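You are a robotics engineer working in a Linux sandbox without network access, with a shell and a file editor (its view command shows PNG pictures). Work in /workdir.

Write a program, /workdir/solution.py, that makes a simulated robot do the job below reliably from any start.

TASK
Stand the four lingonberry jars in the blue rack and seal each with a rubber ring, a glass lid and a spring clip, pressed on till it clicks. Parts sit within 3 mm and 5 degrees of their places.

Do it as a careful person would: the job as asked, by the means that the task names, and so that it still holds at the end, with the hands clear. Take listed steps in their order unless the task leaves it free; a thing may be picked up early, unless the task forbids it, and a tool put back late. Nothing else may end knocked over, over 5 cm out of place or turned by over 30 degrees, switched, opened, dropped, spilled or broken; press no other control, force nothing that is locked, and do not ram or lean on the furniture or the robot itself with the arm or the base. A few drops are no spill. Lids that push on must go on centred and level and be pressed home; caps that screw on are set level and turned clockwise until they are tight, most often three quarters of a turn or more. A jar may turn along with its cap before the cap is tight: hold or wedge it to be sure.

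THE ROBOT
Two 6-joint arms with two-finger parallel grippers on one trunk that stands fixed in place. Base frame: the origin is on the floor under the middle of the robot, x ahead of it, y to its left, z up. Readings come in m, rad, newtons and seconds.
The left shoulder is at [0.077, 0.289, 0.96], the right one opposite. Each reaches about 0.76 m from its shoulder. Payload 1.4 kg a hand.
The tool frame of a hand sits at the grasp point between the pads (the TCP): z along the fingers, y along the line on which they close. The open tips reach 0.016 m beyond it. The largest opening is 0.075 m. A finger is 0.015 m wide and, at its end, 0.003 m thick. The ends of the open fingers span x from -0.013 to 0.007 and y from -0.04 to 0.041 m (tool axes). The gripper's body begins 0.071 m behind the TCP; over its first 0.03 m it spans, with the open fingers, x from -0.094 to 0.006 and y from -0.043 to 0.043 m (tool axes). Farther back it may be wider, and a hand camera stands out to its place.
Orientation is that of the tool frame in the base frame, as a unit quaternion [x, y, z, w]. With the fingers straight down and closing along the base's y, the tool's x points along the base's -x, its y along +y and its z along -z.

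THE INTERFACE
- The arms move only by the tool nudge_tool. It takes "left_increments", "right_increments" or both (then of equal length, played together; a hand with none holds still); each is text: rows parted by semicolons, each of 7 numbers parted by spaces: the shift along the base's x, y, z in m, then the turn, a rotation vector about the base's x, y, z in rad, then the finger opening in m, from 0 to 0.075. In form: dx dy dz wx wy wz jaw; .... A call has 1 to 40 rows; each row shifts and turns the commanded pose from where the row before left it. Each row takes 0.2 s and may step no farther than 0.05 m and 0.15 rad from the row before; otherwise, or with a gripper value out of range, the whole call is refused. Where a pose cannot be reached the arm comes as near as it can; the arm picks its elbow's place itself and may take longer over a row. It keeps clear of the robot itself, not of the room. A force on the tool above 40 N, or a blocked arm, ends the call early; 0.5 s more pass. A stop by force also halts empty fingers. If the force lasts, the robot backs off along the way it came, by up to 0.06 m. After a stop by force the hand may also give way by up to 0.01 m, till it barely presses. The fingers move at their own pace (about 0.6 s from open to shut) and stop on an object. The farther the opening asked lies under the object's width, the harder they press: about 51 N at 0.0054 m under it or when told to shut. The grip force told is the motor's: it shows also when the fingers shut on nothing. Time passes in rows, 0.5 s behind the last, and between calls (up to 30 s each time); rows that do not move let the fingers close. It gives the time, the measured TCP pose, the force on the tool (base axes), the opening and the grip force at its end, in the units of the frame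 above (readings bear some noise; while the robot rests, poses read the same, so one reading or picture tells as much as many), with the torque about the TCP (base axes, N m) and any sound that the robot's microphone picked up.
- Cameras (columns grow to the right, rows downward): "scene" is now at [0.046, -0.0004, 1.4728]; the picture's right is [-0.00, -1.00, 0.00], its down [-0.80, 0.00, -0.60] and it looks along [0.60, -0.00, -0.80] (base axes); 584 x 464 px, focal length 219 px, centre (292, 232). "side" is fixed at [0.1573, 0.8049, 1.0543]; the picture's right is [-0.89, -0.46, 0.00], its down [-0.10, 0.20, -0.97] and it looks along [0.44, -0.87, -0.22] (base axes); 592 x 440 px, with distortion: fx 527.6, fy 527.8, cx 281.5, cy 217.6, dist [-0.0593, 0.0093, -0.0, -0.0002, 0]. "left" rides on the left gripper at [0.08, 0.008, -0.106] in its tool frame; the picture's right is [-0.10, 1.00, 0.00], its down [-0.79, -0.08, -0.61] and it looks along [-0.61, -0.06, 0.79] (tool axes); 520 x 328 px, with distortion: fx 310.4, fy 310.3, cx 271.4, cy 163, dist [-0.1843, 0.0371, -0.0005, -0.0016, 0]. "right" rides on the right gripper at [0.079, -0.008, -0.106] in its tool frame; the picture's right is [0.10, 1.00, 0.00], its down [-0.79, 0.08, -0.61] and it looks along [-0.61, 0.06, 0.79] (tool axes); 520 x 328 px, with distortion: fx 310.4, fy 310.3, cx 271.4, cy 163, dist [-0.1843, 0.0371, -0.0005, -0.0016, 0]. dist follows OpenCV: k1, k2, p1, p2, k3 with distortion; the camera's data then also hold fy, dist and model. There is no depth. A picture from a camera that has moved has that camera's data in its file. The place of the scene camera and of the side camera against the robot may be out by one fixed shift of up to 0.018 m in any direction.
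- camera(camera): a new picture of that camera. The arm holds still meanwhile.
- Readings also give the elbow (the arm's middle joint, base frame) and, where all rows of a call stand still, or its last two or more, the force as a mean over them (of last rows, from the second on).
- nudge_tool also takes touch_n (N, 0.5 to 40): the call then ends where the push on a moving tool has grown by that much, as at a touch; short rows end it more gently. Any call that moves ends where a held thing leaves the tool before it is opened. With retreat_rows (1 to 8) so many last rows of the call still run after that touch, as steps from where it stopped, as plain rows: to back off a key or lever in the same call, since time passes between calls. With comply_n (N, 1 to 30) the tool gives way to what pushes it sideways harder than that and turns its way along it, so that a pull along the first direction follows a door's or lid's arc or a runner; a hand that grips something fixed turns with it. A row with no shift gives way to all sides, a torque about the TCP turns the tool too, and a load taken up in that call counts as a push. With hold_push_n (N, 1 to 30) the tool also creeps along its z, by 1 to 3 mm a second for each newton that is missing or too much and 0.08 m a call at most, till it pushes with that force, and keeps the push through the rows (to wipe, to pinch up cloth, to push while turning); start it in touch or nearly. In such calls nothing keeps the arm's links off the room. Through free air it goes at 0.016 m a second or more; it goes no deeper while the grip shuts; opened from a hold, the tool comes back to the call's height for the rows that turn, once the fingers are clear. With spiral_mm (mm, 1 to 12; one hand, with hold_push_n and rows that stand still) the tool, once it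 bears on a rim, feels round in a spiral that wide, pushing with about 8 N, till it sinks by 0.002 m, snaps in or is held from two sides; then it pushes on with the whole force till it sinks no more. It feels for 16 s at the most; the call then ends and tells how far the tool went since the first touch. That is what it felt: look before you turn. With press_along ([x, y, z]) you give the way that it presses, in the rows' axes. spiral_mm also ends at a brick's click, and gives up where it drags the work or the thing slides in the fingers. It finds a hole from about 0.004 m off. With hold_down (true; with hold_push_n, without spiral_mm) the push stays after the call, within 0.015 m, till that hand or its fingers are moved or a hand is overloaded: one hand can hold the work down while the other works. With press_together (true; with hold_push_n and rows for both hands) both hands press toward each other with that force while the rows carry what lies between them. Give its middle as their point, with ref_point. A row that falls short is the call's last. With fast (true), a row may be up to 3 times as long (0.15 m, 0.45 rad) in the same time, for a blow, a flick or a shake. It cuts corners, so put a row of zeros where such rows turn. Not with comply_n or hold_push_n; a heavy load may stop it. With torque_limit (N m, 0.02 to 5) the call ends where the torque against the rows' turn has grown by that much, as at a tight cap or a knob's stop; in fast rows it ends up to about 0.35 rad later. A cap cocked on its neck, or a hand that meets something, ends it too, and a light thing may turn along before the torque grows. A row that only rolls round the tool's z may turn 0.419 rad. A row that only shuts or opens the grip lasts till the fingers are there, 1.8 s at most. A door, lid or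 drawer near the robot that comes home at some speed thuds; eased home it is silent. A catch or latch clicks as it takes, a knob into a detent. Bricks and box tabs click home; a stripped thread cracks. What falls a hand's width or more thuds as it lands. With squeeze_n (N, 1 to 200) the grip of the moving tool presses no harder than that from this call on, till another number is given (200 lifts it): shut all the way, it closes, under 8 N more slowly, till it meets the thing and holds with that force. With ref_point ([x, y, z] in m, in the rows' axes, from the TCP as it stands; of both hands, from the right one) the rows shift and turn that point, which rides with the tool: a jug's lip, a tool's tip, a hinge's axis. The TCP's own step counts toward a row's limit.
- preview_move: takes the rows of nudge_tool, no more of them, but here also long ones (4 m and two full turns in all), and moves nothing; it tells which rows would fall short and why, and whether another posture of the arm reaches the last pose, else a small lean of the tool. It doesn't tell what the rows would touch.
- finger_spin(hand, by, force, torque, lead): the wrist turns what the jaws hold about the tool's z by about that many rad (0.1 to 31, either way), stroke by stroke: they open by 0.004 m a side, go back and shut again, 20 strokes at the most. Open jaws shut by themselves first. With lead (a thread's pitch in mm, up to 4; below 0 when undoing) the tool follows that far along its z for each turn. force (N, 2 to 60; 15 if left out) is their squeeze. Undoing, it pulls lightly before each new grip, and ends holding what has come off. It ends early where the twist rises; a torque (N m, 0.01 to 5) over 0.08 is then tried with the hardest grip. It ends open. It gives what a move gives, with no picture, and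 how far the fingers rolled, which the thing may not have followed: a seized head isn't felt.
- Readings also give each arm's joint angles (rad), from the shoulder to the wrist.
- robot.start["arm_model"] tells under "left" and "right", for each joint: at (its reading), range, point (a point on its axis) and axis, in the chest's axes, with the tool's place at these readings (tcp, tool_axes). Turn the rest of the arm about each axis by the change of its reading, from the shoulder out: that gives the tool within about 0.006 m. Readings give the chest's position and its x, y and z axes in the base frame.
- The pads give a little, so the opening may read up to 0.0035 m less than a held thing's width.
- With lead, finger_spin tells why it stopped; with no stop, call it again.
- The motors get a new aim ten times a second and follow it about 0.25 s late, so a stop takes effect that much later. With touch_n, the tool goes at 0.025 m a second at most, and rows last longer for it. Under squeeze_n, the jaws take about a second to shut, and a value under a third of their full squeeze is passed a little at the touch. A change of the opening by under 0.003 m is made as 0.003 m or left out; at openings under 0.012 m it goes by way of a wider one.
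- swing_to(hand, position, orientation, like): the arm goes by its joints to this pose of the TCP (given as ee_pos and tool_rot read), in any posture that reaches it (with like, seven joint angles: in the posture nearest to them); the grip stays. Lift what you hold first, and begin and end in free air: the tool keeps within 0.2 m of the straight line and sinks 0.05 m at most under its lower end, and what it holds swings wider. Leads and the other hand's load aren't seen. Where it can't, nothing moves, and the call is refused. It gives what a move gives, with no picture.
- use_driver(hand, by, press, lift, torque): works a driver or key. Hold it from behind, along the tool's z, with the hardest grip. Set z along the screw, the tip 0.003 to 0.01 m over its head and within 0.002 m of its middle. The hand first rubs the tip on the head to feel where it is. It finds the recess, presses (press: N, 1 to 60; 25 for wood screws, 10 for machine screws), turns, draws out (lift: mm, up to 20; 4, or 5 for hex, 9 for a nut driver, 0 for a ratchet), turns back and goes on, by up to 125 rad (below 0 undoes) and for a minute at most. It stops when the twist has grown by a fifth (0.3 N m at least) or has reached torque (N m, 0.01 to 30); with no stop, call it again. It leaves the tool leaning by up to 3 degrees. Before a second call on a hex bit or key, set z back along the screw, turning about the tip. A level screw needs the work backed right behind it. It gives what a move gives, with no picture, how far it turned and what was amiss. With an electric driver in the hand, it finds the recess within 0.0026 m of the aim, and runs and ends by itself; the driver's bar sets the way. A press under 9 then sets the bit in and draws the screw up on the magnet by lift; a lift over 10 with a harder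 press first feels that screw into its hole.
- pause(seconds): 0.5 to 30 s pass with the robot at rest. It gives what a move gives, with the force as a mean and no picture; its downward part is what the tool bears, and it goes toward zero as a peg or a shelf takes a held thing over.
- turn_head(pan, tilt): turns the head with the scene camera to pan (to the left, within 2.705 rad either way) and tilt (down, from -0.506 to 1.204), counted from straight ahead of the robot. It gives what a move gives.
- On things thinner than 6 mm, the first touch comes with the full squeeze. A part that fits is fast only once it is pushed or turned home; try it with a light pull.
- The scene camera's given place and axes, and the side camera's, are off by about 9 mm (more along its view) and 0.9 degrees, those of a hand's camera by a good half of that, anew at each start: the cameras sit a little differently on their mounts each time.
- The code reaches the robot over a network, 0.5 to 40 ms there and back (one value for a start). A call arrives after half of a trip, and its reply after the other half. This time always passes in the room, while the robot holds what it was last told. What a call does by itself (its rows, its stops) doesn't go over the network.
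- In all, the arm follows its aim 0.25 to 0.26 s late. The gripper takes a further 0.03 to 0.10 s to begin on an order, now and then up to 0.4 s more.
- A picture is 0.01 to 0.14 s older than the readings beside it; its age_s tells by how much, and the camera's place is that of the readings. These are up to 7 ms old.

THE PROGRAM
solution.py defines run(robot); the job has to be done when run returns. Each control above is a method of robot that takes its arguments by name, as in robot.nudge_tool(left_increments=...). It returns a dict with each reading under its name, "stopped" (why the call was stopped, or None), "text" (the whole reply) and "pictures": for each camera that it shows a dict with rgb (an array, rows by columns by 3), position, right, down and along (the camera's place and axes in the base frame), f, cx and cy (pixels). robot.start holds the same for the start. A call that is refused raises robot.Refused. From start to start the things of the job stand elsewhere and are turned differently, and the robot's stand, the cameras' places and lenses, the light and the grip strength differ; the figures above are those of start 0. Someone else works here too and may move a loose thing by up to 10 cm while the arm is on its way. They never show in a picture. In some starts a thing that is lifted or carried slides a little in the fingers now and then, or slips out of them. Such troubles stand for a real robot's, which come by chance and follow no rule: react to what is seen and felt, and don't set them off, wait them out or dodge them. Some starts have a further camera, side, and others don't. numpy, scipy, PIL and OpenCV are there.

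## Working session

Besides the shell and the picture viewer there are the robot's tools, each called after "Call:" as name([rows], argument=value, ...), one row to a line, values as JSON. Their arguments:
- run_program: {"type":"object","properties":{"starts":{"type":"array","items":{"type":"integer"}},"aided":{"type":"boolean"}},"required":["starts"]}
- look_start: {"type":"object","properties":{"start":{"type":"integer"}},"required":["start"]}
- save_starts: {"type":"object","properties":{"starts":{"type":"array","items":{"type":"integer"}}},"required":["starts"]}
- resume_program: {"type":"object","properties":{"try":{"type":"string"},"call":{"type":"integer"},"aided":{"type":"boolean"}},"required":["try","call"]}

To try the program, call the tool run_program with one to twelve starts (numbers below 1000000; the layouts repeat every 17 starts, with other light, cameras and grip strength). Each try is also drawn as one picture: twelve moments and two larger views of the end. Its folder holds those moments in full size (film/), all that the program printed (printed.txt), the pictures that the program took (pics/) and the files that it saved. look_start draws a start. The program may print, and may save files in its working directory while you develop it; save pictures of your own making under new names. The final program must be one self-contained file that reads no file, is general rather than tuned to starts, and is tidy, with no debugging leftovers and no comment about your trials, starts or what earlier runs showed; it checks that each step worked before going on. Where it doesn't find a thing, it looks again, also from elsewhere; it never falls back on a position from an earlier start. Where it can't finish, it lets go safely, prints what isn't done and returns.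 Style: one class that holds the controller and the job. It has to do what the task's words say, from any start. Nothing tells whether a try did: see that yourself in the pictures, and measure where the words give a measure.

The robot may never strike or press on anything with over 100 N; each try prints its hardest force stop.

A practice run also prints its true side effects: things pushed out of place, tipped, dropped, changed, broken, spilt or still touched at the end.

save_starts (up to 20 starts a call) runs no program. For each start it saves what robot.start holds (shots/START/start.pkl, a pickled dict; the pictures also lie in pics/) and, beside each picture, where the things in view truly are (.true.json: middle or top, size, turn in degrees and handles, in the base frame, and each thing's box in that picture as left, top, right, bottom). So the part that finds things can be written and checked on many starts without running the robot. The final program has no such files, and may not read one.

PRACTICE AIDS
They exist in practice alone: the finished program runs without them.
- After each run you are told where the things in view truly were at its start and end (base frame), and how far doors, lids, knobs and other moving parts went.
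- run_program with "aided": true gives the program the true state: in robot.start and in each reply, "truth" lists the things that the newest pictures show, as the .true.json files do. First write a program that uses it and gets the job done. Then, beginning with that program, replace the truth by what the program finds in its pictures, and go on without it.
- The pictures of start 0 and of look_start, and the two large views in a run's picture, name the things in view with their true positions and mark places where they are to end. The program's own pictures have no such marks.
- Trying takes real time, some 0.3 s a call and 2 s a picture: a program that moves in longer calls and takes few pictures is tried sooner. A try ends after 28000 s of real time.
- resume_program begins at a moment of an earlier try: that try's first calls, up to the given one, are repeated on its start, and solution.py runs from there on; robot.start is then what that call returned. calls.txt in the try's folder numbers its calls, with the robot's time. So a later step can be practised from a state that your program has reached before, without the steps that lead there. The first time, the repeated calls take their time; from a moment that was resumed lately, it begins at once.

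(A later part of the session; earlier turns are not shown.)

```bash
cd /workdir && cat src/a_base.py
```

```text
"""Stands four jars in a rack and seals each with a rubber ring, a glass lid and a spring clip."""
from itertools import permutations, product
from types import SimpleNamespace as Record

import cv2
import numpy as np

X, Y, UP = np.eye(3)
FINGERS_DOWN = np.diag([-1.0, 1.0, -1.0])
DEG = np.pi / 180
MM = 0.001

# The arm: link lengths, joint ranges, and the joints' dead bands (rad) and stiffness (N m per rad).
UPPER_ARM, FOREARM, FOREARM_BEND, WRIST = 0.264, np.hypot(0.245, 0.06), np.arctan2(0.06, 0.245), 0.074
WRIST_TO_TCP = np.array([0.044, 0.0, 0.1663])
JOINT_LOW = np.array([-2.5, -1.53, 0.04, -1.53, 0.04, -2.05])
JOINT_HIGH = np.array([2.5, 2.05, 3.05, 1.53, 3.1, 2.05])
DEAD_BAND = np.array([0.005, 0.016, -0.012, 0.011, 0.009, 0.007])
STIFFNESS = np.array([80.0, 80.0, 80.0, 10.0, 10.0, 10.0])
FADE = (1.7, 1.5, 1.3, 1.15, 1.0, 0.85, 0.7)

# The hand in its tool frame. A finger's outline is (x, thickness, z), round from the back of the pad.
OPEN = 0.075
FINGER = MM * np.array([(-35.9, 0, -30), (-29.2, 0, -20), (-22.4, 0, -10), (-16, 0, 0), (-9.4, 0, 8), (-1.9, 0, 16),
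                        (9, 0, 16), (9, 2.7, 16), (9, 4.7, 5), (9, 6.2, -5), (9, 8.8, -15), (9, 13.2, -25),
                        (9, 17.3, -35), (9, 21.4, -45)])
FINGER_ROOT = MM * np.array([(-63, 0, -38), (-94, 0, -50), (-94, 22, -68), (9, 22, -68), (9, 0, -68)])
PAD, PAD_END, PIVOT = MM * np.array([(2.5, 0.0, 9.0), (4.0, 0.0, 13.0), (-2.0, 0.0, -7.0)])
LEANS = np.arange(-40, 56, 5) * DEG
PALM = MM * np.array([(x, y, -68) for x in (-100, 6) for y in (-64, 64)])
HAND = MM * np.array([(x, y, z) for x in (-94, -60, -27, 6) for y in (-55, -18, 18, 55) for z in (-71, -101)]
                     + [(88 + x, y, -117 + z) for x in (-20, 0, 20) for y in (-22, 0, 22) for z in (-20, 0, 20)]
                     + [(x, 0, -125) for x in (20, 45)])
BASE_FRONT, BASE_TOP = 0.170, 0.890

# Heights in the base frame, and the rack.
TABLE, BOARD, ON_PUCK, PLATE = 0.740, 0.750, 0.766, 0.746
PLATE_RADIUS, WELL_OFFSET, RIM_OUTER, RIM_INNER, RIM_HEIGHT = 0.110, 0.050, 0.0317, 0.0278, 0.014

# The table within the arms' reach, as a grid of places to be searched.
SPOTS = np.array([[(x, y, BOARD) for y in np.arange(-0.7, 0.71, 0.02)] for x in np.arange(0.2, 0.73, 0.02)])

# The parts in the order in which they go on. Heights count from a part's underside: `seat` is where that lies in the
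# finished rack, `top` the height of its most telling outline, and `tips` that of the fingertips that hold it. At `hover`
# over its seat it is clear of what lies below, and if it stops at `caught` it has met something. `approach` and `widths`
# are the hand's opening before and in the grip, and `sides` is where it is gripped (0: across its middle). `sure` is
# the least score that shows the part somewhere on the table, `shown` the least one that shows it in its place.
PARTS = {"jar": Record(seat=0.7475, top=0.061, tips=0.047, hover=0.028, caught=0.0065, approach=OPEN,
                       widths=(0.049, 0.062), sides=(0,), rolls=(-14, -7, 0, 7, 14), force=25, sure=0.5, shown=0.38),
         "ring": Record(seat=0.812, top=0.002, tips=-0.005, hover=0.024, caught=0.0, approach=0.018,
                        widths=(0.002, 0.011), sides=(-1, 1), rolls=(-14, 0, 14), force=200, sure=0.62, shown=0.7),
         "lid": Record(seat=0.8145, top=0.011, tips=-0.001, hover=0.02, caught=0.005, approach=OPEN,
                       widths=(0.049, 0.059), sides=(0,), rolls=(0,), force=20, sure=0.62, shown=0.55),
         "clip": Record(seat=0.8045, top=0.026, tips=0.030, hover=0.036, caught=0.014, approach=0.05,
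                        widths=(0.01, 0.018), sides=(0,), rolls=(0,), force=15, sure=0.54, shown=0.46)}
NECK_TOP = 0.8205

# How far the rack may be expected to shift and turn from a guessed pose.
UPRIGHT = [0.01, 0.01, 0.0005, 0.003, 0.003, 0.1]

# A move that costs more than this is not made.
AWKWARD = 60

# A ring: the radius of its wall's middle, the opening that just pinches it, and how it hangs when it is off its seat.
WALL, RING_PINCH, HANG_SHIFT, HANG = 0.025, 0.0568, 0.009, 31 * DEG


# ---------------------------------------------------------------- geometry

def turn(vector):
    """The rotation matrix of a rotation vector."""
    return cv2.Rodrigues(np.asarray(vector, float))[0]


def turn_between(first, second):
    """The rotation vector, in base axes, that takes one orientation to another."""
    return cv2.Rodrigues(second @ first.T)[0].ravel()


def from_quaternion(quaternion):
    sine = np.linalg.norm(quaternion[:3])
    return turn(np.asarray(quaternion[:3]) / max(sine, 1e-9) * 2 * np.arctan2(sine, quaternion[3]))


def unit(vectors):
    return vectors / (np.linalg.norm(vectors, axis=-1, keepdims=True) + 1e-12)


def flat(vector):
    return np.array([vector[0], vector[1], 0.0])


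def apart(first, second):
    """The horizontal distance between two points."""
    return np.hypot(first[0] - second[0], first[1] - second[1])


def angle_between(first, second):
    return np.arccos(np.clip(first @ second, -1, 1))


def tilt_to(axis):
    """The smallest rotation that takes the vertical to this axis."""
    return turn(unit(np.cross(UP, axis)) * angle_between(UP, axis))


def circle(count, radius=1.0, height=0.0):
    angles = np.arange(count) * 2 * np.pi / count
    return np.stack([radius * np.cos(angles), radius * np.sin(angles), np.full(count, height)], 1)


def hand_frame(yaw, lean):
    """Fingers down, leaning by `lean` toward the direction `yaw`, with the camera behind them."""
    return turn(UP * yaw) @ turn(-Y * lean) @ FINGERS_DOWN


def across(yaw):
    """The direction in which the fingers close at this yaw."""
    return np.array([-np.sin(yaw), np.cos(yaw), 0.0])


def grasp_pose(tips, position, axis, yaw, lean, side=0):
    """The tool pose that holds a part with its axis through the middle of the pads or, with a side, by its wall there.
    A wall that slopes across the fingers is met half way."""
    hand, pad = hand_frame(yaw, lean), PAD_END if side else PAD
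    tilt = tilt_to(unit(axis - 0.5 * abs(side) * (axis @ across(yaw)) * across(yaw)))
    height = tips + np.max((pad - FINGER[5:7]) @ hand[2])
    return position + side * WALL * tilt_to(axis) @ across(yaw) + tilt @ (UP * height - hand @ pad), tilt @ hand


def tips_height(position, frame):
    return position[2] + np.min(FINGER[5:7] @ frame[2])


def solve(residual, x, spread, scale, rounds=2):
    """Robust Gauss-Newton fit of x, which is expected within `spread` of zero."""
    for _ in range(rounds):
        errors = residual(x)
        slopes = np.stack([(residual(x + 0.01 * step) - errors) / 0.01 for step in np.diag(spread)], 1)
        weights = 1 / (scale ** 2 + errors ** 2)
        normal = slopes.T @ (slopes * weights[:, None]) + np.eye(len(x))
        x = x - spread * np.linalg.solve(normal, slopes.T @ (weights * errors) + x / spread)
    return x


# ---------------------------------------------------------------- kinematics (side: +1 left, -1 right)

def shoulder(side):
    return np.array([0.06, 0.3 * side, 0.96])


def bearing(side, point):
    offset = point - shoulder(side)
    return np.arctan2(offset[1], offset[0])


def chain(side, q):
    """The places of shoulder, elbow, wrist and hand, and the tool's orientation."""
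    slope = q[1] + q[2] - np.pi / 2
    pitch = slope + q[3] - np.pi / 2
    swing = turn(UP * -side * q[0])
    links = [(0.02, 0, 0), (UPPER_ARM * np.sin(q[1]), 0, UPPER_ARM * np.cos(q[1])),
             (FOREARM * np.cos(FOREARM_BEND - slope), 0, FOREARM * np.sin(FOREARM_BEND - slope)),
             (-WRIST * np.sin(pitch), 0, -WRIST * np.cos(pitch))]
    frame = swing @ turn(Y * pitch) @ turn(X * side * (q[4] - np.pi / 2)) @ turn(UP * side * q[5]) @ FINGERS_DOWN
    return shoulder(side) + np.cumsum(links, 0) @ swing.T, frame


def forward(side, q):
    places, frame = chain(side, q)
    return places[3] + frame @ WRIST_TO_TCP, frame


def inverse(side, position, frame):
    """The joint angles for a tool pose, and how much farther the elbow could stretch."""
    hand = position - frame @ WRIST_TO_TCP - shoulder(side)
    swing = np.arctan2(hand[1], hand[0])
    local = turn(UP * -swing) @ frame @ FINGERS_DOWN
    pitch = np.arctan2(local[0, 2], local[2, 2])
    out = np.hypot(hand[0], hand[1]) + WRIST * np.sin(pitch) - 0.02
    high = hand[2] + WRIST * np.cos(pitch)
    span = np.hypot(out, high)
    cosine = (span ** 2 + UPPER_ARM ** 2 - FOREARM ** 2) / (2 * span * UPPER_ARM)
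    upper = np.arctan2(high, out) + np.arccos(np.clip(cosine, -1, 1))
    slope = FOREARM_BEND - np.arctan2(high - UPPER_ARM * np.sin(upper), out - UPPER_ARM * np.cos(upper))
    q = [-side * swing, np.pi / 2 - upper, slope + upper, np.pi / 2 + pitch - slope,
         np.pi / 2 - side * np.arcsin(np.clip(local[1, 2], -1, 1)), side * np.arctan2(local[1, 0], local[1, 1])]
    return np.array(q), UPPER_ARM + FOREARM - span


def weight_torques(side, q):
    """Roughly what each joint bears of the arm's own weight, in units of 10 N m."""
    places, frame = chain(side, q)
    swing = turn(UP * -side * q[0])
    pitch = q[1] + q[2] + q[3] - np.pi
    axes = np.array([UP, swing[:, 1], swing[:, 1], swing[:, 1], side * swing @ turn(Y * pitch)[:, 0], -side * frame[:, 2]])
    centres = np.array([places[:2].mean(0), places[1:3].mean(0), places[3], places[3] + 0.06 * frame[:, 2]])
    borne = np.array([1.3, 1.0, 0.45, 0.9]) * (np.arange(6)[:, None] <= np.array([1, 2, 3, 5]))
    levers = borne @ centres - borne.sum(1)[:, None] * places[[0, 0, 1, 2, 3, 3]]
    return 0.981 * (levers[:, 0] * axes[:, 1] - levers[:, 1] * axes[:, 0])


def joint_errors(side, q, flaws):
    """How far the links lie from the motors' readings. flaws: six offsets, six compliances, the base's shift."""
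    return flaws[:6] + flaws[6:12] * weight_torques(side, q)


def true_pose(side, q, flaws):
    position, frame = forward(side, q + joint_errors(side, q, flaws))
    return position + flaws[12:], frame


def pad_moves(side, q):
    """How the middle of the pads moves with each joint."""
    places = [position + frame @ PAD for position, frame in (forward(side, q + step) for step in 1e-4 * np.eye(7, 6))]
    return (np.array(places[:6]) - places[6]) / 1e-4


def dither(side, q):
    """A joint step that breaks every joint's friction while the pads nearly stay where they are."""
    moves = pad_moves(side, q)
    step = DEAD_BAND.copy()
    step[1] += 0.035 * max(np.linalg.norm(moves[0]) - 0.3, 0)
    step[4] *= -np.sign(moves[0] @ moves[4])
    step[3] *= -np.sign(moves[3] @ (step[1:3] @ moves[1:3]))
    return step


# ---------------------------------------------------------------- pictures

def make_view(picture):
    return Record(rgb=np.asarray(picture["rgb"], np.float32), origin=np.array(picture["position"], float),
                  axes=np.array([picture["right"], picture["down"], picture["along"]], float).T,
                  focal=np.array([picture["f"], picture.get("fy", picture["f"])]),
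                  centre=np.array([picture["cx"], picture["cy"]], float),
                  lens=np.array(picture.get("dist", np.zeros(5)), float),
                  hidden=np.zeros(np.shape(picture["rgb"])[:2], np.uint8))


def changed(record, **fields):
    return Record(**{**vars(record), **fields})


def project(view, points):
    local = (points - view.origin) @ view.axes
    x, y = np.moveaxis(local[..., :2] / np.maximum(local[..., 2:], 0.01), -1, 0)
    k1, k2, p1, p2, k3 = view.lens
    r2 = np.minimum(x * x + y * y, 2.5)
    radial = 1 + r2 * (k1 + r2 * (k2 + r2 * k3))
    bent = [x * radial + 2 * p1 * x * y + p2 * (r2 + 2 * x * x), y * radial + p1 * (r2 + 2 * y * y) + 2 * p2 * x * y]
    return np.stack(bent, -1) * view.focal + view.centre


def on_level(view, pixels, height):
    """Where the rays through these pixels meet a horizontal plane."""
    pixels = np.asarray(pixels, float)
    plain = cv2.undistortPointsIter(((pixels - view.centre) / view.focal).reshape(-1, 1, 2), np.eye(3), view.lens,
                                    None, None, (cv2.TERM_CRITERIA_COUNT, 20, 0)).reshape(pixels.shape)
    rays = np.concatenate([plain, np.ones_like(plain[..., :1])], -1) @ view.axes.T
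    return view.origin + rays * (height - view.origin[2]) / np.minimum(rays[..., 2:], -0.01)


def sample(image, pixels):
    grid = np.clip(pixels, -9, 9999).reshape(-1, pixels.shape[-2], 2).astype(np.float32)
    values = cv2.remap(image, grid, None, cv2.INTER_LINEAR, borderMode=cv2.BORDER_REPLICATE)
    return values.reshape(pixels.shape[:-1] + image.shape[2:])


def in_sight(view, pixels):
    rows, columns = view.hidden.shape
    inside = (pixels.min(-1) > 3) & (pixels[..., 0] < columns - 4) & (pixels[..., 1] < rows - 4)
    return inside & (sample(view.hidden, pixels) == 0)


def paint(mask, view, points):
    """Fills the outline of a convex body."""
    pixels = np.clip(project(view, points), -4000, 4000).round().astype(np.int32)
    cv2.fillConvexPoly(mask, cv2.convexHull(pixels), 255)


def find_edges(view, pixels, normals, reach, tone):
    """Looks along each normal for the place where `tone` falls most (without one: where the colour changes most).
    Gives how far along it lies, and how strong it is."""
    steps = np.arange(-reach - 4, reach + 4.1, 0.5)
    across = normals[:, ::-1] * (-1, 1)
    lines = pixels[:, None] + normals[:, None] * steps[:, None]
    colours = sum(sample(view.rgb, lines + across[:, None] * shift) for shift in (-1, 0, 1)) / 3
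    if tone is None:
        levels = np.log(colours + 15)
        falls = np.linalg.norm(levels[:, 5:-11] - levels[:, 11:-5], axis=2)
    else:
        levels = tone(colours)
        falls = levels[:, 4:-12] - levels[:, 12:-4]
    each = np.arange(len(pixels))
    best = np.argmax(falls * (1 - 0.3 * (steps[8:-8] / reach) ** 2), 1)
    near = best[:, None] + np.arange(4, 13)
    change = unit(colours[each, best + 4] - colours[each, best + 12])
    slopes = np.einsum("ntc,nc->nt", colours[each[:, None], near - 1] - colours[each[:, None], near + 1], change)
    weights = np.maximum(slopes - 0.5 * slopes.max(1, keepdims=True), 0) + 1e-9
    offsets = (weights * steps[near]).sum(1) / weights.sum(1)
    return offsets, falls[each, best] * in_sight(view, pixels + normals * offsets[:, None])


def trace(view, outline, position, frame, reach):
    """Finds a body's edges near where they should be. `outline(eye)` gives, in the body's own frame, curves as
    (points, tangents, tone, least strength); a curve runs anticlockwise round its inside as the eye sees it."""
    found = []
    for points, tangents, tone, least in outline((view.origin - position) @ frame):
        pixels = project(view, position + points @ frame.T)
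        along = unit(project(view, position + (points + 1e-4 * unit(tangents)) @ frame.T) - pixels)
        normals = along[:, ::-1] * (-1, 1)
        seen = in_sight(view, pixels) if len(points) else np.zeros(0, bool)
        if seen.any():
            offsets, strength = find_edges(view, pixels[seen], normals[seen], reach, tone)
            found.append((points[seen], pixels[seen] + normals[seen] * offsets[:, None], normals[seen], offsets,
                          strength > least))
    if not found:
        return Record(points=np.zeros((0, 3)), pixels=np.zeros((0, 2)), normals=np.zeros((0, 2)), seen=0, hits=0)
    points, pixels, normals, offsets, good = (np.concatenate(column) for column in zip(*found))
    return Record(points=points[good], pixels=pixels[good], normals=normals[good], seen=len(good),
                  hits=np.sum(good & (np.abs(offsets) < 1.2)))


def align(views, outline, position, frame, spread, reaches):
    """Moves a body from a guessed pose till its outline lies on the edges in the pictures. `spread` is how far it may
    be expected to shift and turn. Gives the pose, the count of outline points in sight, and the share that fit."""
    x = np.zeros(6)
    for reach in reaches:
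        traces = [trace(view, outline, position + x[:3], turn(x[3:]) @ frame, reach) for view in views]

        def residual(x):
            moved = turn(x[3:]) @ frame
            return np.concatenate([((project(view, position + x[:3] + edges.points @ moved.T) - edges.pixels)
                                    * edges.normals).sum(1) for view, edges in zip(views, traces)])

        x = solve(residual, x, np.asarray(spread, float), max(reach / 4, 0.6))
    position, frame = position + x[:3], turn(x[3:]) @ frame
    traces = [trace(view, outline, position, frame, 2) for view in views]
    seen = sum(edges.seen for edges in traces)
    return Record(position=position, frame=frame, seen=seen, fit=sum(edges.hits for edges in traces) / max(seen, 1))


def blobs(mask, least):
    """The pixels of each patch in a mask that has at least this area, largest first."""
    count, labels, stats, _ = cv2.connectedComponentsWithStats(mask.astype(np.uint8))
    order = [i for i in np.argsort(-stats[:, 4]) if i and stats[i, 4] >= least]
    return [np.argwhere(labels == i)[:, ::-1] for i in order]


def darkness(colours):
    return -np.log(colours.max(-1) + 15)


def blueness(colours):
    return np.log((colours[..., 2] + 12) / (colours[..., 0] + 12))


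# ---------------------------------------------------------------- outlines

def finger_outline(opening):
    pieces = [(a + (b - a) * share, b - a) for a, b in zip(FINGER, FINGER[1:]) for share in (0.15, 0.38, 0.62, 0.85)]
    points, tangents = (np.array(column) for column in zip(*pieces))
    curves = [((points + Y * opening / 2) * (1, side, 1), -side * tangents * (1, side, 1), darkness, 0.3)
              for side in (-1, 1)]
    return lambda eye: curves


def finger_points(opening):
    return [(np.vstack([FINGER, FINGER_ROOT]) + Y * opening / 2) * (1, side, 1) for side in (-1, 1)]


def well_places():
    return [WELL_OFFSET * np.array([x, y, 0.0]) for x in (-1, 1) for y in (-1, 1)]


def plate_outline(eye):
    round_ = circle(90)
    far = (PLATE_RADIUS * round_ - eye)[:, :2] * round_[:, :2] @ (1, 1) > 0
    return [(PLATE_RADIUS * round_ + UP * np.where(far, 0, TABLE - PLATE)[:, None], np.cross(UP, round_), blueness, 0.25)]


def rack_outline(eye, tone=None):
    """The plate's far edge and both sides of each rim, from the middle of the plate's top."""
    round_ = circle(90)
    round_ = round_[(PLATE_RADIUS * round_ - eye)[:, :2] * round_[:, :2] @ (1, 1) > 0]
    curves = [(PLATE_RADIUS * round_, np.cross(UP, round_), tone, 0.15)]
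    round_ = circle(36)
    for radius, sense in ((RIM_OUTER, -1), (RIM_INNER, 1)):
        points = np.vstack([well + radius * round_ for well in well_places()])
        outward = np.tile(round_, (4, 1))
        raised = sense * ((points - eye) * outward).sum(1) < 0
        curves.append((points + UP * RIM_HEIGHT * raised[:, None], sense * np.cross(UP, outward), tone, 0.15))
    return curves


def cylinder(radius, bottom, top, count=12):
    return np.vstack([circle(count, radius, bottom), circle(count, radius, top)])


# Each part's bulk in its own frame, whose origin is the middle of its underside.
BODY = {"jar": cylinder(0.029, 0, 0.073), "ring": cylinder(0.029, 0, 0.004), "lid": cylinder(0.028, 0, 0.013),
        "clip": cylinder(0.036, 0, 0.045)}


def drum(eye, radius, bottom, top, creases=False, spacing=0.004):
    """Points and tangents on an upright cylinder's silhouette, and on its near rims if `creases`."""
    round_ = circle(int(2 * np.pi * radius / spacing) + 8)
    side_seen = round_ @ eye > radius
    points, tangents, outward = [], [], []
    for height, sense in ((bottom, -1), (top, 1)):
        end_seen = sense * (eye[2] - height) > 0
        keep = (side_seen | end_seen) if creases else (side_seen != end_seen)
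        points.append(radius * round_[keep] + UP * height)
        tangents.append(np.cross(UP, round_[keep]))
        outward.append(round_[keep] if end_seen else np.tile(UP * sense, (keep.sum(), 1)))
    if np.hypot(*eye[:2]) > 1.5 * radius:
        heights = np.arange(bottom + spacing / 2, top, spacing)[:, None]
        for sense in (-1, 1):
            out = turn(UP * sense * np.arccos(radius / np.hypot(*eye[:2]))) @ unit(flat(eye))
            points.append(radius * out + UP * heights)
            tangents.append(UP + 0 * heights)
            outward.append(out + 0 * heights)
    points, tangents, outward = np.vstack(points), np.vstack(tangents), np.vstack(outward)
    return points, tangents * np.sign((np.cross(tangents, outward) * (points - eye)).sum(1))[:, None]


def crossing(eye, points, height):
    """Where the line from each point to the eye passes this height; far away if it doesn't."""
    share = (height - points[:, 2:]) / (eye[2] - points[:, 2:] + 1e-9)
    return np.where((share > 1e-3) & (share < 1), points + (eye - points) * share, 9.0)


def unless_behind(eye, curve, *drums):
    """The part of a curve that no drum (radius, bottom, top) hides."""
    points, tangents = curve
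    seen = np.ones(len(points), bool)
    for radius, bottom, top in drums:
        for height in np.linspace(bottom, top, int((top - bottom) / 0.005) + 2):
            seen &= np.linalg.norm(crossing(eye, points, height)[:, :2], axis=1) > radius - 0.0002
    return points[seen], tangents[seen]


def hoop(eye, radius, height, spacing=0.004):
    round_ = circle(int(2 * np.pi * radius / spacing) + 8)
    return radius * round_ + UP * height, np.cross(UP, round_) * np.sign(eye[2] - height)


def redness(colours):
    return np.log((colours[..., 0] + 12) / (colours[..., 1] + 12))


def greenness(colours):
    return -redness(colours)


# Drums are (radius, bottom, top) in their part's frame. A clip's leg is a strip along a profile of (radius, 0, height).
FRUIT, HEAP = MM * np.array([(24.4, 4.9, 54.2), (18.2, 54.2, 67.2)])
FLANGE, GLASS = MM * np.array([(29.0, 60.0, 63.1), (26.4, 1.3, 60.0)])
RING, RING_HOLE = MM * np.array([28.85, 0.6, 2.6]), 0.0225
LID = MM * np.array([27.8, 1.0, 11.3])
KNOB, HUB = MM * np.array([(7.6, 32.2, 44.1), (11.0, 26.5, 27.5)])
LEG, LEG_SIDE = MM * np.array([(11.0, 0, 25.8), (28.1, 0, 25.8), (30.8, 0, 23.0), (30.1, 0, 2.9), (33.9, 0, 0)]), 0.0046

# The convex pieces of each part, for what it hides.
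PIECES = {"jar": [BODY["jar"]], "lid": [BODY["lid"]],
          "ring": [cylinder(0.0035, 0, 0.003, 6) + spot for spot in circle(40, WALL)],
          "clip": [cylinder(0.0115, 0.026, 0.045)] + [np.vstack([piece - Y * 0.005, piece + Y * 0.005]) @ turn(UP * yaw * DEG)
                                                      for piece in (LEG[:2], LEG[1:]) for yaw in (0, 120, 240)]}


def only(keep, curve):
    return curve[0][keep], curve[1][keep]


def jar_outline(eye):
    """From above, the glass and the fruit's top. From the side, where the glass hardly shows, the fruit alone. In between,
    glare hides the colour of the fruit's top, and its sides show instead."""
    slope = (eye[2] - HEAP[2]) / (np.hypot(*eye[:2]) + 1e-9)
    fruit, heap = drum(eye, *FRUIT, spacing=0.003), drum(eye, *HEAP, spacing=0.003)
    if slope > 0.4:
        body = unless_behind(eye, hoop(eye, FRUIT[0], FRUIT[2], 0.003), HEAP) if slope > 0.7 else only(fruit[1][:, 2] != 0, fruit)
        return [(*unless_behind(eye, drum(eye, *FLANGE), FRUIT, HEAP), None, 0.05),
                (*unless_behind(eye, drum(eye, *GLASS), FLANGE), None, 0.05),
                (*body, redness, 0.06), (*hoop(eye, HEAP[0], HEAP[2], 0.003), redness if slope > 0.9 else None, 0.06)]
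    beside_heap = np.abs(fruit[0] @ unit(np.cross(UP, eye))) > HEAP[0]
    base = hoop(eye, GLASS[0], GLASS[1], 0.0015)
    base_shows = (base[0] @ flat(eye) > 0.3 * GLASS[0] * np.hypot(*eye[:2])) & (eye[2] < -0.15 * np.hypot(*eye[:2]))
    return [(*only(beside_heap | (fruit[0][:, 2] < FRUIT[2] - 1e-4), fruit), redness, 0.06),
            (*unless_behind(eye, only(heap[0][:, 2] > HEAP[1] + 1e-4, heap), FRUIT), redness, 0.06),
            (*only(base_shows, base), None, 0.12)]


def held_jar_outline(eye):
    """One outline for all the ways in which a jar may hang in the hand, so that their fits can be compared."""
    def open_topped(radius, bottom, top):
        curve = drum(eye, radius, bottom, top, spacing=0.003)
        return only(curve[0][:, 2] < top - 1e-4, curve)

    if eye[2] - HEAP[2] < -0.2 * np.hypot(*eye[:2]):
        return jar_outline(eye)
    heap, flange = drum(eye, *HEAP, spacing=0.003), hoop(eye, FLANGE[0], FLANGE[2])
    return [(*unless_behind(eye, open_topped(*GLASS), FLANGE), None, 0.05), (*open_topped(*FRUIT), None, 0.06),
            (*only(heap[1][:, 2] != 0, heap), redness, 0.06), (*hoop(eye, HEAP[0], HEAP[2], 0.003), None, 0.06),
            (*only(flange[0] @ flat(eye) > 0, flange), None, 0.05)]


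def lid_outline(eye):
    return [(*hoop(eye, LID[0], LID[2], 0.003), greenness, 0.05),
            (*unless_behind(eye, drum(eye, LID[0], 0, LID[1]), (LID[0], 0.003, LID[2])), None, 0.05)]


def ring_outline(eye):
    """The outside, and the near edge of the hole: a peg or a jar's neck may hide the far one."""
    inner, tangents = hoop(eye, RING_HOLE, RING[2] if eye[2] > 0 else RING[1], 0.003)
    near = (inner - eye)[:, :2] * inner[:, :2] @ (1, 1) < 0.2 * RING_HOLE * np.hypot(*eye[:2])
    return [(*drum(eye, *RING, spacing=0.003), redness, 0.08), (inner[near], -tangents[near], redness, 0.08)]


def clip_outline(eye):
    strip = [(a + (b - a) * share + Y * LEG_SIDE * side, b - a) for a, b, count in zip(LEG, LEG[1:], (7, 1, 3, 2))
             for share in (np.arange(count) + 0.5) / count for side in (-1, 1)]
    strip += [(corner + Y * LEG_SIDE * share, Y) for corner in LEG[1:] for share in (-0.4, 0.4)]
    points, tangents = (np.array(column) for column in zip(*strip))
    turns = [turn(UP * i * 2 * np.pi / 3) for i in range(3)]
    points, tangents = np.vstack([points @ each.T for each in turns]), np.vstack([tangents @ each.T for each in turns])
    covered = np.zeros(len(points), bool)
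    for each in turns:
        over = crossing(eye, points, LEG[1, 2]) @ each
        covered |= (over[:, 0] > 0) & (over[:, 0] < LEG[2, 0]) & (np.abs(over[:, 1]) < LEG_SIDE) & (points[:, 2] < LEG[2, 2])
    return [(*unless_behind(eye, only(~covered, (points, tangents)), KNOB, HUB), None, 0.04),
            (*unless_behind(eye, hoop(eye, *HUB[:2]), KNOB), None, 0.04),
            (*drum(eye, *KNOB, creases=True, spacing=0.003), None, 0.04)]


def stack_outline(count):
    """A jar in its well with the first parts on it: `count` is 1 for the jar alone, 2 with its ring, 3 with the lid too."""
    ring_at, lid_at = (UP * (PARTS[kind].seat - PARTS["jar"].seat) for kind in ("ring", "lid"))
    floor = PLATE - PARTS["jar"].seat

    def outline(eye):
        well = [(*unless_behind(eye, drum(eye, RIM_OUTER, floor, floor + RIM_HEIGHT), GLASS, FLANGE), None, 0.1)]
        if count == 1:
            return well + jar_outline(eye)
        rim, tangents = drum(eye - ring_at, *RING, spacing=0.002)
        curves = [unless_behind(eye, drum(eye, *GLASS), (FLANGE[0], FLANGE[1], lid_at[2])), (rim + ring_at, tangents)]
        if count == 2:
            return well + [(*curve, None, 0.05) for curve in curves + [hoop(eye, HEAP[0], HEAP[2], 0.003)]]
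        return well + [(*unless_behind(eye, curve, (LID[0], lid_at[2], lid_at[2] + LID[2])), None, 0.05) for curve in curves] + [
            (*hoop(eye, LID[0], lid_at[2] + LID[2], 0.002), greenness, 0.05)]

    return outline


OUTLINE = {"jar": jar_outline, "ring": ring_outline, "lid": lid_outline, "clip": clip_outline}
```

```bash
cd /workdir && cat src/b_vis.py
```

```text
# ---------------------------------------------------------------- finding things

def blue_disc(view, near, within):
    """The middle of the blue patch that best matches the rack's plate, or None. Cameras differ in how blue it shows."""
    tones, options = blueness(cv2.GaussianBlur(view.rgb, (0, 0), 1)), []
    for least in (0.2, 0.1, 0.0, -0.1):
        blue = cv2.morphologyEx(((tones > least) & (view.hidden == 0)).astype(np.uint8), cv2.MORPH_OPEN, np.ones((3, 3)))
        for pixels in blobs(cv2.morphologyEx(blue, cv2.MORPH_CLOSE, np.ones((5, 5))), 400):
            rim = on_level(view, cv2.convexHull(pixels.astype(np.int32))[:, 0], PLATE)[:, :2].astype(np.float32)
            middle, radius = cv2.minEnclosingCircle(rim / MM)
            middle = np.r_[np.array(middle) * MM, PLATE]
            mismatch = abs(radius * MM / PLATE_RADIUS - 1) + abs(cv2.contourArea(rim) / (np.pi * PLATE_RADIUS ** 2) - 1)
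            if apart(middle, near) < within and mismatch < 0.7 and np.median(tones[pixels[:, 1], pixels[:, 0]]) > 0.15:
                options.append((mismatch + apart(middle, near), middle))
    return min(options, key=lambda option: option[0])[1] if options else None


def find_rack(view, near):
    """The full pose of the empty rack in a picture whose own pose is still rough, or None."""
    middle = blue_disc(view, near, 0.15)
    if middle is None:
        return None
    plate = align([view], plate_outline, middle, np.eye(3), [0.02] * 3 + [0.05, 0.05, 0.001], (20, 12, 8, 5))
    rims = np.vstack([well + circle(24, (RIM_INNER + RIM_OUTER) / 2, RIM_HEIGHT) for well in well_places()])
    blurred = blueness(cv2.GaussianBlur(view.rgb, (0, 0), 2))
    frames = [plate.frame @ turn(UP * yaw) for yaw in np.arange(-45, 45, 3) * DEG]
    frame = min(frames, key=lambda frame: sample(blurred, project(view, plate.position + rims @ frame.T)).mean())
    found = align([view], lambda eye: rack_outline(eye, blueness), plate.position, frame, [0.02] * 3 + [0.1] * 3,
                  (10, 7, 5, 3, 2, 2))
    return found if found.fit > 0.55 and found.seen > 150 else None


def edge_field(view):
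    """For each pixel, the direction of its edge as a doubled angle, scaled from 0 (no edge) to 1 (a clear one)."""
    if not hasattr(view, "field"):
        levels = np.log(view.rgb + 15)
        grey = levels.mean(2, keepdims=True)
        bands = np.dstack([cv2.GaussianBlur(grey, (0, 0), 0.8), 2 * cv2.GaussianBlur(levels - grey, (0, 0), 1.1)])
        across, down = cv2.Sobel(bands, -1, 1, 0), cv2.Sobel(bands, -1, 0, 1)
        power = (across ** 2 + down ** 2).sum(2)
        field = np.dstack([(across ** 2 - down ** 2).sum(2), 2 * (across * down).sum(2)])
        view.field = field / (power + 3 * np.median(power[view.hidden == 0]) + 1e-4)[..., None]
    return view.field * (view.hidden == 0)[..., None]


def template(view, outline, position, frame):
    """A body's outline in a picture: its pixels, and what the edge field should be there."""
    curves = outline((view.origin - position) @ frame)
    points, tangents = np.vstack([curve[0] for curve in curves]), np.vstack([curve[1] for curve in curves])
    pixels = project(view, position + points @ frame.T)
    along = unit(project(view, position + (points + 1e-4 * unit(tangents)) @ frame.T) - pixels)
    return pixels, np.stack([along[:, 1] ** 2 - along[:, 0] ** 2, -2 * along[:, 0] * along[:, 1]], 1)


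def agreement(views, outline, position, frame):
    """How well the pictures' edges run along a body's outline: about 0 by chance, 1 at best."""
    total, count = 0.0, 0.0
    for view in views:
        pixels, wanted = template(view, outline, position, frame)
        seen = in_sight(view, pixels)
        total += (sample(edge_field(view), pixels) * wanted)[seen].sum()
        count += seen.sum() + 0.3 * (~seen).sum()
    return total / count


def slide_over(view, outline, poses, radius):
    """Shifts the outline of each pose over the picture. Gives (agreement, position, frame) at its best shift, best first."""
    pad = 200
    field = cv2.copyMakeBorder(cv2.GaussianBlur(edge_field(view), (0, 0), 1), pad, pad, pad, pad, cv2.BORDER_CONSTANT)
    found = []
    for position, frame in poses:
        middle = position + frame[:, 2] * 0.02
        reach = int(min(radius * view.focal[0] / np.linalg.norm(middle - view.origin), 80)) + 1
        pixels, wanted = template(view, outline, position, frame)
        scores = np.zeros((2 * reach + 1, 2 * reach + 1), np.float32)
        for (column, row), weights in zip(pixels.round().astype(int) + pad - reach, wanted.astype(np.float32)):
            patch = field[max(row, 0):row + len(scores), max(column, 0):column + len(scores)]
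            if patch.shape[:2] == scores.shape:
                scores += patch @ weights
        shift = np.array(np.unravel_index(scores.argmax(), scores.shape))[::-1] - reach
        moved = on_level(view, project(view, middle) + shift, middle[2]) - middle
        found.append((scores.max() / len(pixels), position + moved, frame))
    return sorted(found, key=lambda option: -option[0])


def resting_poses(kind, place):
    """The ways in which a part may rest near this place: level, astride a board's edge, or on its side."""
    place = flat(place)
    if kind == "ring":
        return ([(place + UP * height, np.eye(3)) for height in (ON_PUCK, BOARD, TABLE)]
                + [(place + UP * ON_PUCK, turn(axis * tilt * DEG)) for tilt in (14, 30) for axis in circle(tilt // 2)])
    lean = {"jar": 14, "lid": 17, "clip": 12}[kind] * DEG
    stances = [(place + UP * height, np.eye(3)) for height in (BOARD, TABLE)]
    stances += [(place + UP * (TABLE + 0.007), turn(axis * lean)) for axis in circle({"jar": 16, "lid": 8, "clip": 6}[kind])]
    if kind == "clip":
        return [(position, frame @ turn(UP * yaw)) for position, frame in stances for yaw in np.arange(0, 120, 10) * DEG]
    if kind == "jar":
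        stances = [(place + UP * position[2] - flat(frame[:, 2]) * 0.06, frame) for position, frame in stances]
        stances += [(place + UP * (height + 0.027) - flat(axis) * 0.036, tilt_to(unit(axis + UP * 0.04)))
                    for axis in circle(72) for height in (TABLE, BOARD)]
    return stances


def seated_poses(kind, seat):
    """The ways in which a part may lie on a jar."""
    if kind == "clip":
        return [(seat + UP * rise, turn(UP * yaw)) for rise in (0, 0.008) for yaw in np.arange(0, 120, 10) * DEG]
    return [(seat, np.eye(3))] + [(seat + UP * 0.005, turn(axis * tilt * DEG)) for tilt in (12, 26) for axis in circle(tilt // 2)]


def tilt_of(frame):
    return angle_between(UP, frame[:, 2])


def is_level(frame):
    return tilt_of(frame) < 6 * DEG


def levelled(frame):
    return tilt_to(frame[:, 2]).T @ frame


def top_of(thing):
    return thing.position + thing.frame[:, 2] * PARTS[thing.kind].top


def middle_of(thing):
    return thing.position + thing.frame @ BODY[thing.kind].mean(0) if is_lying(thing) else top_of(thing)


def is_lying(thing):
    return thing.kind == "jar" and thing.frame[2, 2] < 0.5


def is_on_peg(thing):
    return thing.kind == "ring" and bool(abs(thing.position[2] - ON_PUCK) < 0.008)


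def is_stuck(thing):
    """Whether a ring sits on its peg so that no finger gets inside it."""
    return is_on_peg(thing) and (tilt_of(thing.frame) < HANG - 10 * DEG or thing.missed)


def peg_of(ring):
    return flat(ring.position) - flat(ring.frame[:, 2]) * HANG_SHIFT / np.sin(HANG) + UP * ON_PUCK


def hanging(peg, low):
    """The pose of a ring that hangs aslant on this peg, with its low side in this direction."""
    return peg + low * HANG_SHIFT, turn(np.cross(UP, low) * HANG)


def points_of(thing):
    return thing.position + BODY[thing.kind] @ thing.frame.T


def fit_part(views, kind, position, frame, spread, outline=None):
    """Aligns a part's outline and scores how well it fits."""
    outline = outline or OUTLINE[kind]
    found = align(views, outline, position, frame, spread, (4, 3, 2, 2))
    found.kind, found.score = kind, np.sqrt(max(agreement(views, outline, found.position, found.frame), 0) * found.fit)
    return found


def squareness(view, jar):
    """How much redder a lying jar's outline is in the corners at its foot than in those at its neck."""
    aside = unit(np.cross(UP, (view.origin - jar.position) @ jar.frame)) * (FRUIT[0] + HEAP[0]) / 2
    corners = np.array([[sense * aside + UP * (height + rise) for sense in (-1, 1) for rise in (0, 0.002, 0.004)]
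                        for height in (0.008, 0.06)])
    foot, neck = redness(sample(view.rgb, project(view, jar.position + corners @ jar.frame.T))).mean(1)
    return np.clip(foot - neck, -0.4, 0.4)


def locate_jar(view, poses, radius):
    """The best fit of a jar. Its outline says little of its slope, so each stance is fitted nearly as it is."""
    ranked = slide_over(view, jar_outline, poses, radius)
    options = []
    for least, most, count in ((0, 6, 2), (6, 60, 4), (60, 180, 8)):
        stances = [option[1:] for option in ranked if least * DEG <= tilt_of(option[2]) < most * DEG][:count]
        options += [fit_part([view], "jar", *stance, [0.005, 0.005, 0.003, 0.01, 0.01, 0.03]) for stance in stances]
    return max(options, key=lambda jar: jar.score + (0.2 * squareness(view, jar) - 0.05 if is_lying(jar) else 0.03 * is_level(jar.frame)))


def locate(view, kind, poses, radius, tries=5):
    """The best fit of a part among these poses, each shifted by up to `radius`. A level one is preferred."""
    if kind == "jar":
        return locate_jar(view, poses, radius)
    ranked = slide_over(view, OUTLINE[kind], poses, radius)
    level = [option for option in ranked[tries:] if is_level(option[2])]
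    options = [fit_part([view], kind, position, frame, [0.005] * 3 + [0.1] * 3) for _, position, frame in ranked[:tries] + level[:1]]
    return max(options, key=lambda found: found.score + 0.05 * is_level(found.frame)
               - 0.15 * (kind == "ring" and tilt_of(found.frame) > HANG + 5 * DEG))


def at_rest(views, found, heights):
    """Fits a level part again, knowing that it stands at one of these heights."""
    height = min(heights, key=lambda height: abs(height - found.position[2]))
    if not is_level(found.frame) or abs(height - found.position[2]) > 0.008:
        return found
    top, eye, rise = top_of(found), views[-1].origin, PARTS[found.kind].top
    position = eye + (top - eye) * (height + rise - eye[2]) / (top[2] - eye[2]) - UP * rise
    return fit_part(views, found.kind, position, levelled(found.frame), [0.005, 0.005, 0.0003, 0.003, 0.003, 0.1])


def has_colour(view, found):
    """Whether a jar's fruit and a ring's wall show red, and a lid green, where the fit has them."""
    def red(points, percentile):
        pixels = project(view, found.position + points @ found.frame.T)
        values = redness(sample(view.rgb, pixels))[in_sight(view, pixels)]
        return np.percentile(values, percentile) if len(values) > 8 else np.nan

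    on_jar = found.position[2] > PARTS["ring"].seat - 0.015
    if found.kind == "jar":
        return red(np.vstack([cylinder(0.012, 0.055, 0.066), circle(12, 0.012, 0.035)]), 85) > 0.42
    if found.kind == "ring":
        wall = red(circle(24, WALL, RING[2]), 30)
        return wall > 0.25 and (on_jar or wall > red(circle(24, 0.012, RING[2]), 50) + 0.2)
    most = 0.25 if on_jar else np.fmax(0.12, red(circle(24, 0.036), 50) - 0.08)
    return found.kind == "clip" or red(circle(24, 0.0255, LID[2]), 40) < most


def sureness(found):
    return found.score - PARTS[found.kind].sure


def is_credible(view, found):
    return sureness(found) > 0 and has_colour(view, found)


def from_above(view, height):
    """The picture as a map of the table at this height, 2 mm to a cell: the cells' places, colours, and which are seen."""
    places = np.dstack([*np.meshgrid(np.arange(0.15, 0.8, 0.002), np.arange(-0.7, 0.7, 0.002), indexing="ij")])
    places = np.dstack([places, np.full(places.shape[:2], height)])
    pixels = project(view, places)
    offsets = places - view.origin
    facing = (unit(offsets) @ view.axes[:, 2] > 0.6) & (unit(offsets)[..., 2] < -0.55)
    return places, sample(view.rgb, pixels), in_sight(view, pixels) & facing


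def well_shown(view):
    """Which places of the table a picture shows from above, near enough, and with room for a part round them."""
    offsets = SPOTS - view.origin
    whole = np.all([in_sight(view, project(view, SPOTS + shift)) for shift in circle(6, 0.03, 0.015)], 0)
    return whole & (unit(offsets)[..., 2] < -0.6) & (unit(offsets) @ view.axes[:, 2] > 0.65) & (np.linalg.norm(offsets, axis=2) < 0.52)


def band_mean(values, seen, inner, outer):
    """The mean of a map's seen cells between two distances, in mm, from each cell."""
    distance = 2 * np.hypot(*np.mgrid[-25:26, -25:26])
    band = ((distance >= inner) & (distance <= outer)).astype(np.float32)
    weight = cv2.filter2D(seen.astype(np.float32), -1, band)
    return cv2.filter2D((values * seen).astype(np.float32), -1, band) / np.maximum(weight, 1)


def clip_likeness(colours, seen):
    """How well a map's edges form a clip's hub and three arms round each cell."""
    field = edge_field(Record(rgb=colours, hidden=(~seen).astype(np.uint8)))
    above = Record(origin=UP * 10, axes=np.array([Y, X, -UP]).T, focal=np.full(2, 5000.0), centre=np.full(2, 20.0),
                   lens=np.zeros(5))
    best = np.zeros(seen.shape, np.float32)
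    for yaw in np.arange(0, 120, 10) * DEG:
        pixels, wanted = template(above, clip_outline, np.zeros(3), turn(UP * yaw))
        top = (np.abs(np.linalg.norm(pixels - 20, axis=1) - 9.5) < 4.3)
        kernel = np.zeros((41, 41, 2), np.float32)
        np.add.at(kernel, tuple(pixels[top].round().astype(int).T[::-1]), wanted[top] / top.sum())
        best = np.maximum(best, sum(cv2.filter2D(field[..., i], -1, kernel[..., i]) for i in (0, 1)))
    return best


def suspects(view, kind):
    """The places on the table that look most like a part of this kind."""
    places, colours, seen = from_above(view, {"jar": 0.795, "ring": 0.765, "lid": 0.757, "clip": 0.772}[kind])
    if not seen.any():
        return []
    red = np.clip(redness(colours), -0.15, 1.1)
    if kind == "jar":
        likeness = band_mean(red, seen, 0, 15) - band_mean(red, seen, 38, 50) - 0.25
    elif kind == "ring":
        likeness = band_mean(red, seen, 22, 28) - np.maximum(band_mean(red, seen, 0, 17), band_mean(red, seen, 33, 39)) - 0.12
    elif kind == "lid":
        likeness = band_mean(red, seen, 32, 40) - band_mean(red, seen, 0, 26) - 0.02
        likeness *= band_mean(blueness(colours), seen, 0, 26) < 0.35
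    else:
        likeness = clip_likeness(colours, seen) - 0.2
    likeness = likeness * seen
    peaks = (likeness > 0) & (likeness == cv2.dilate(likeness, np.ones((35, 35))))
    return list(places[peaks][np.argsort(-likeness[peaks])])
```

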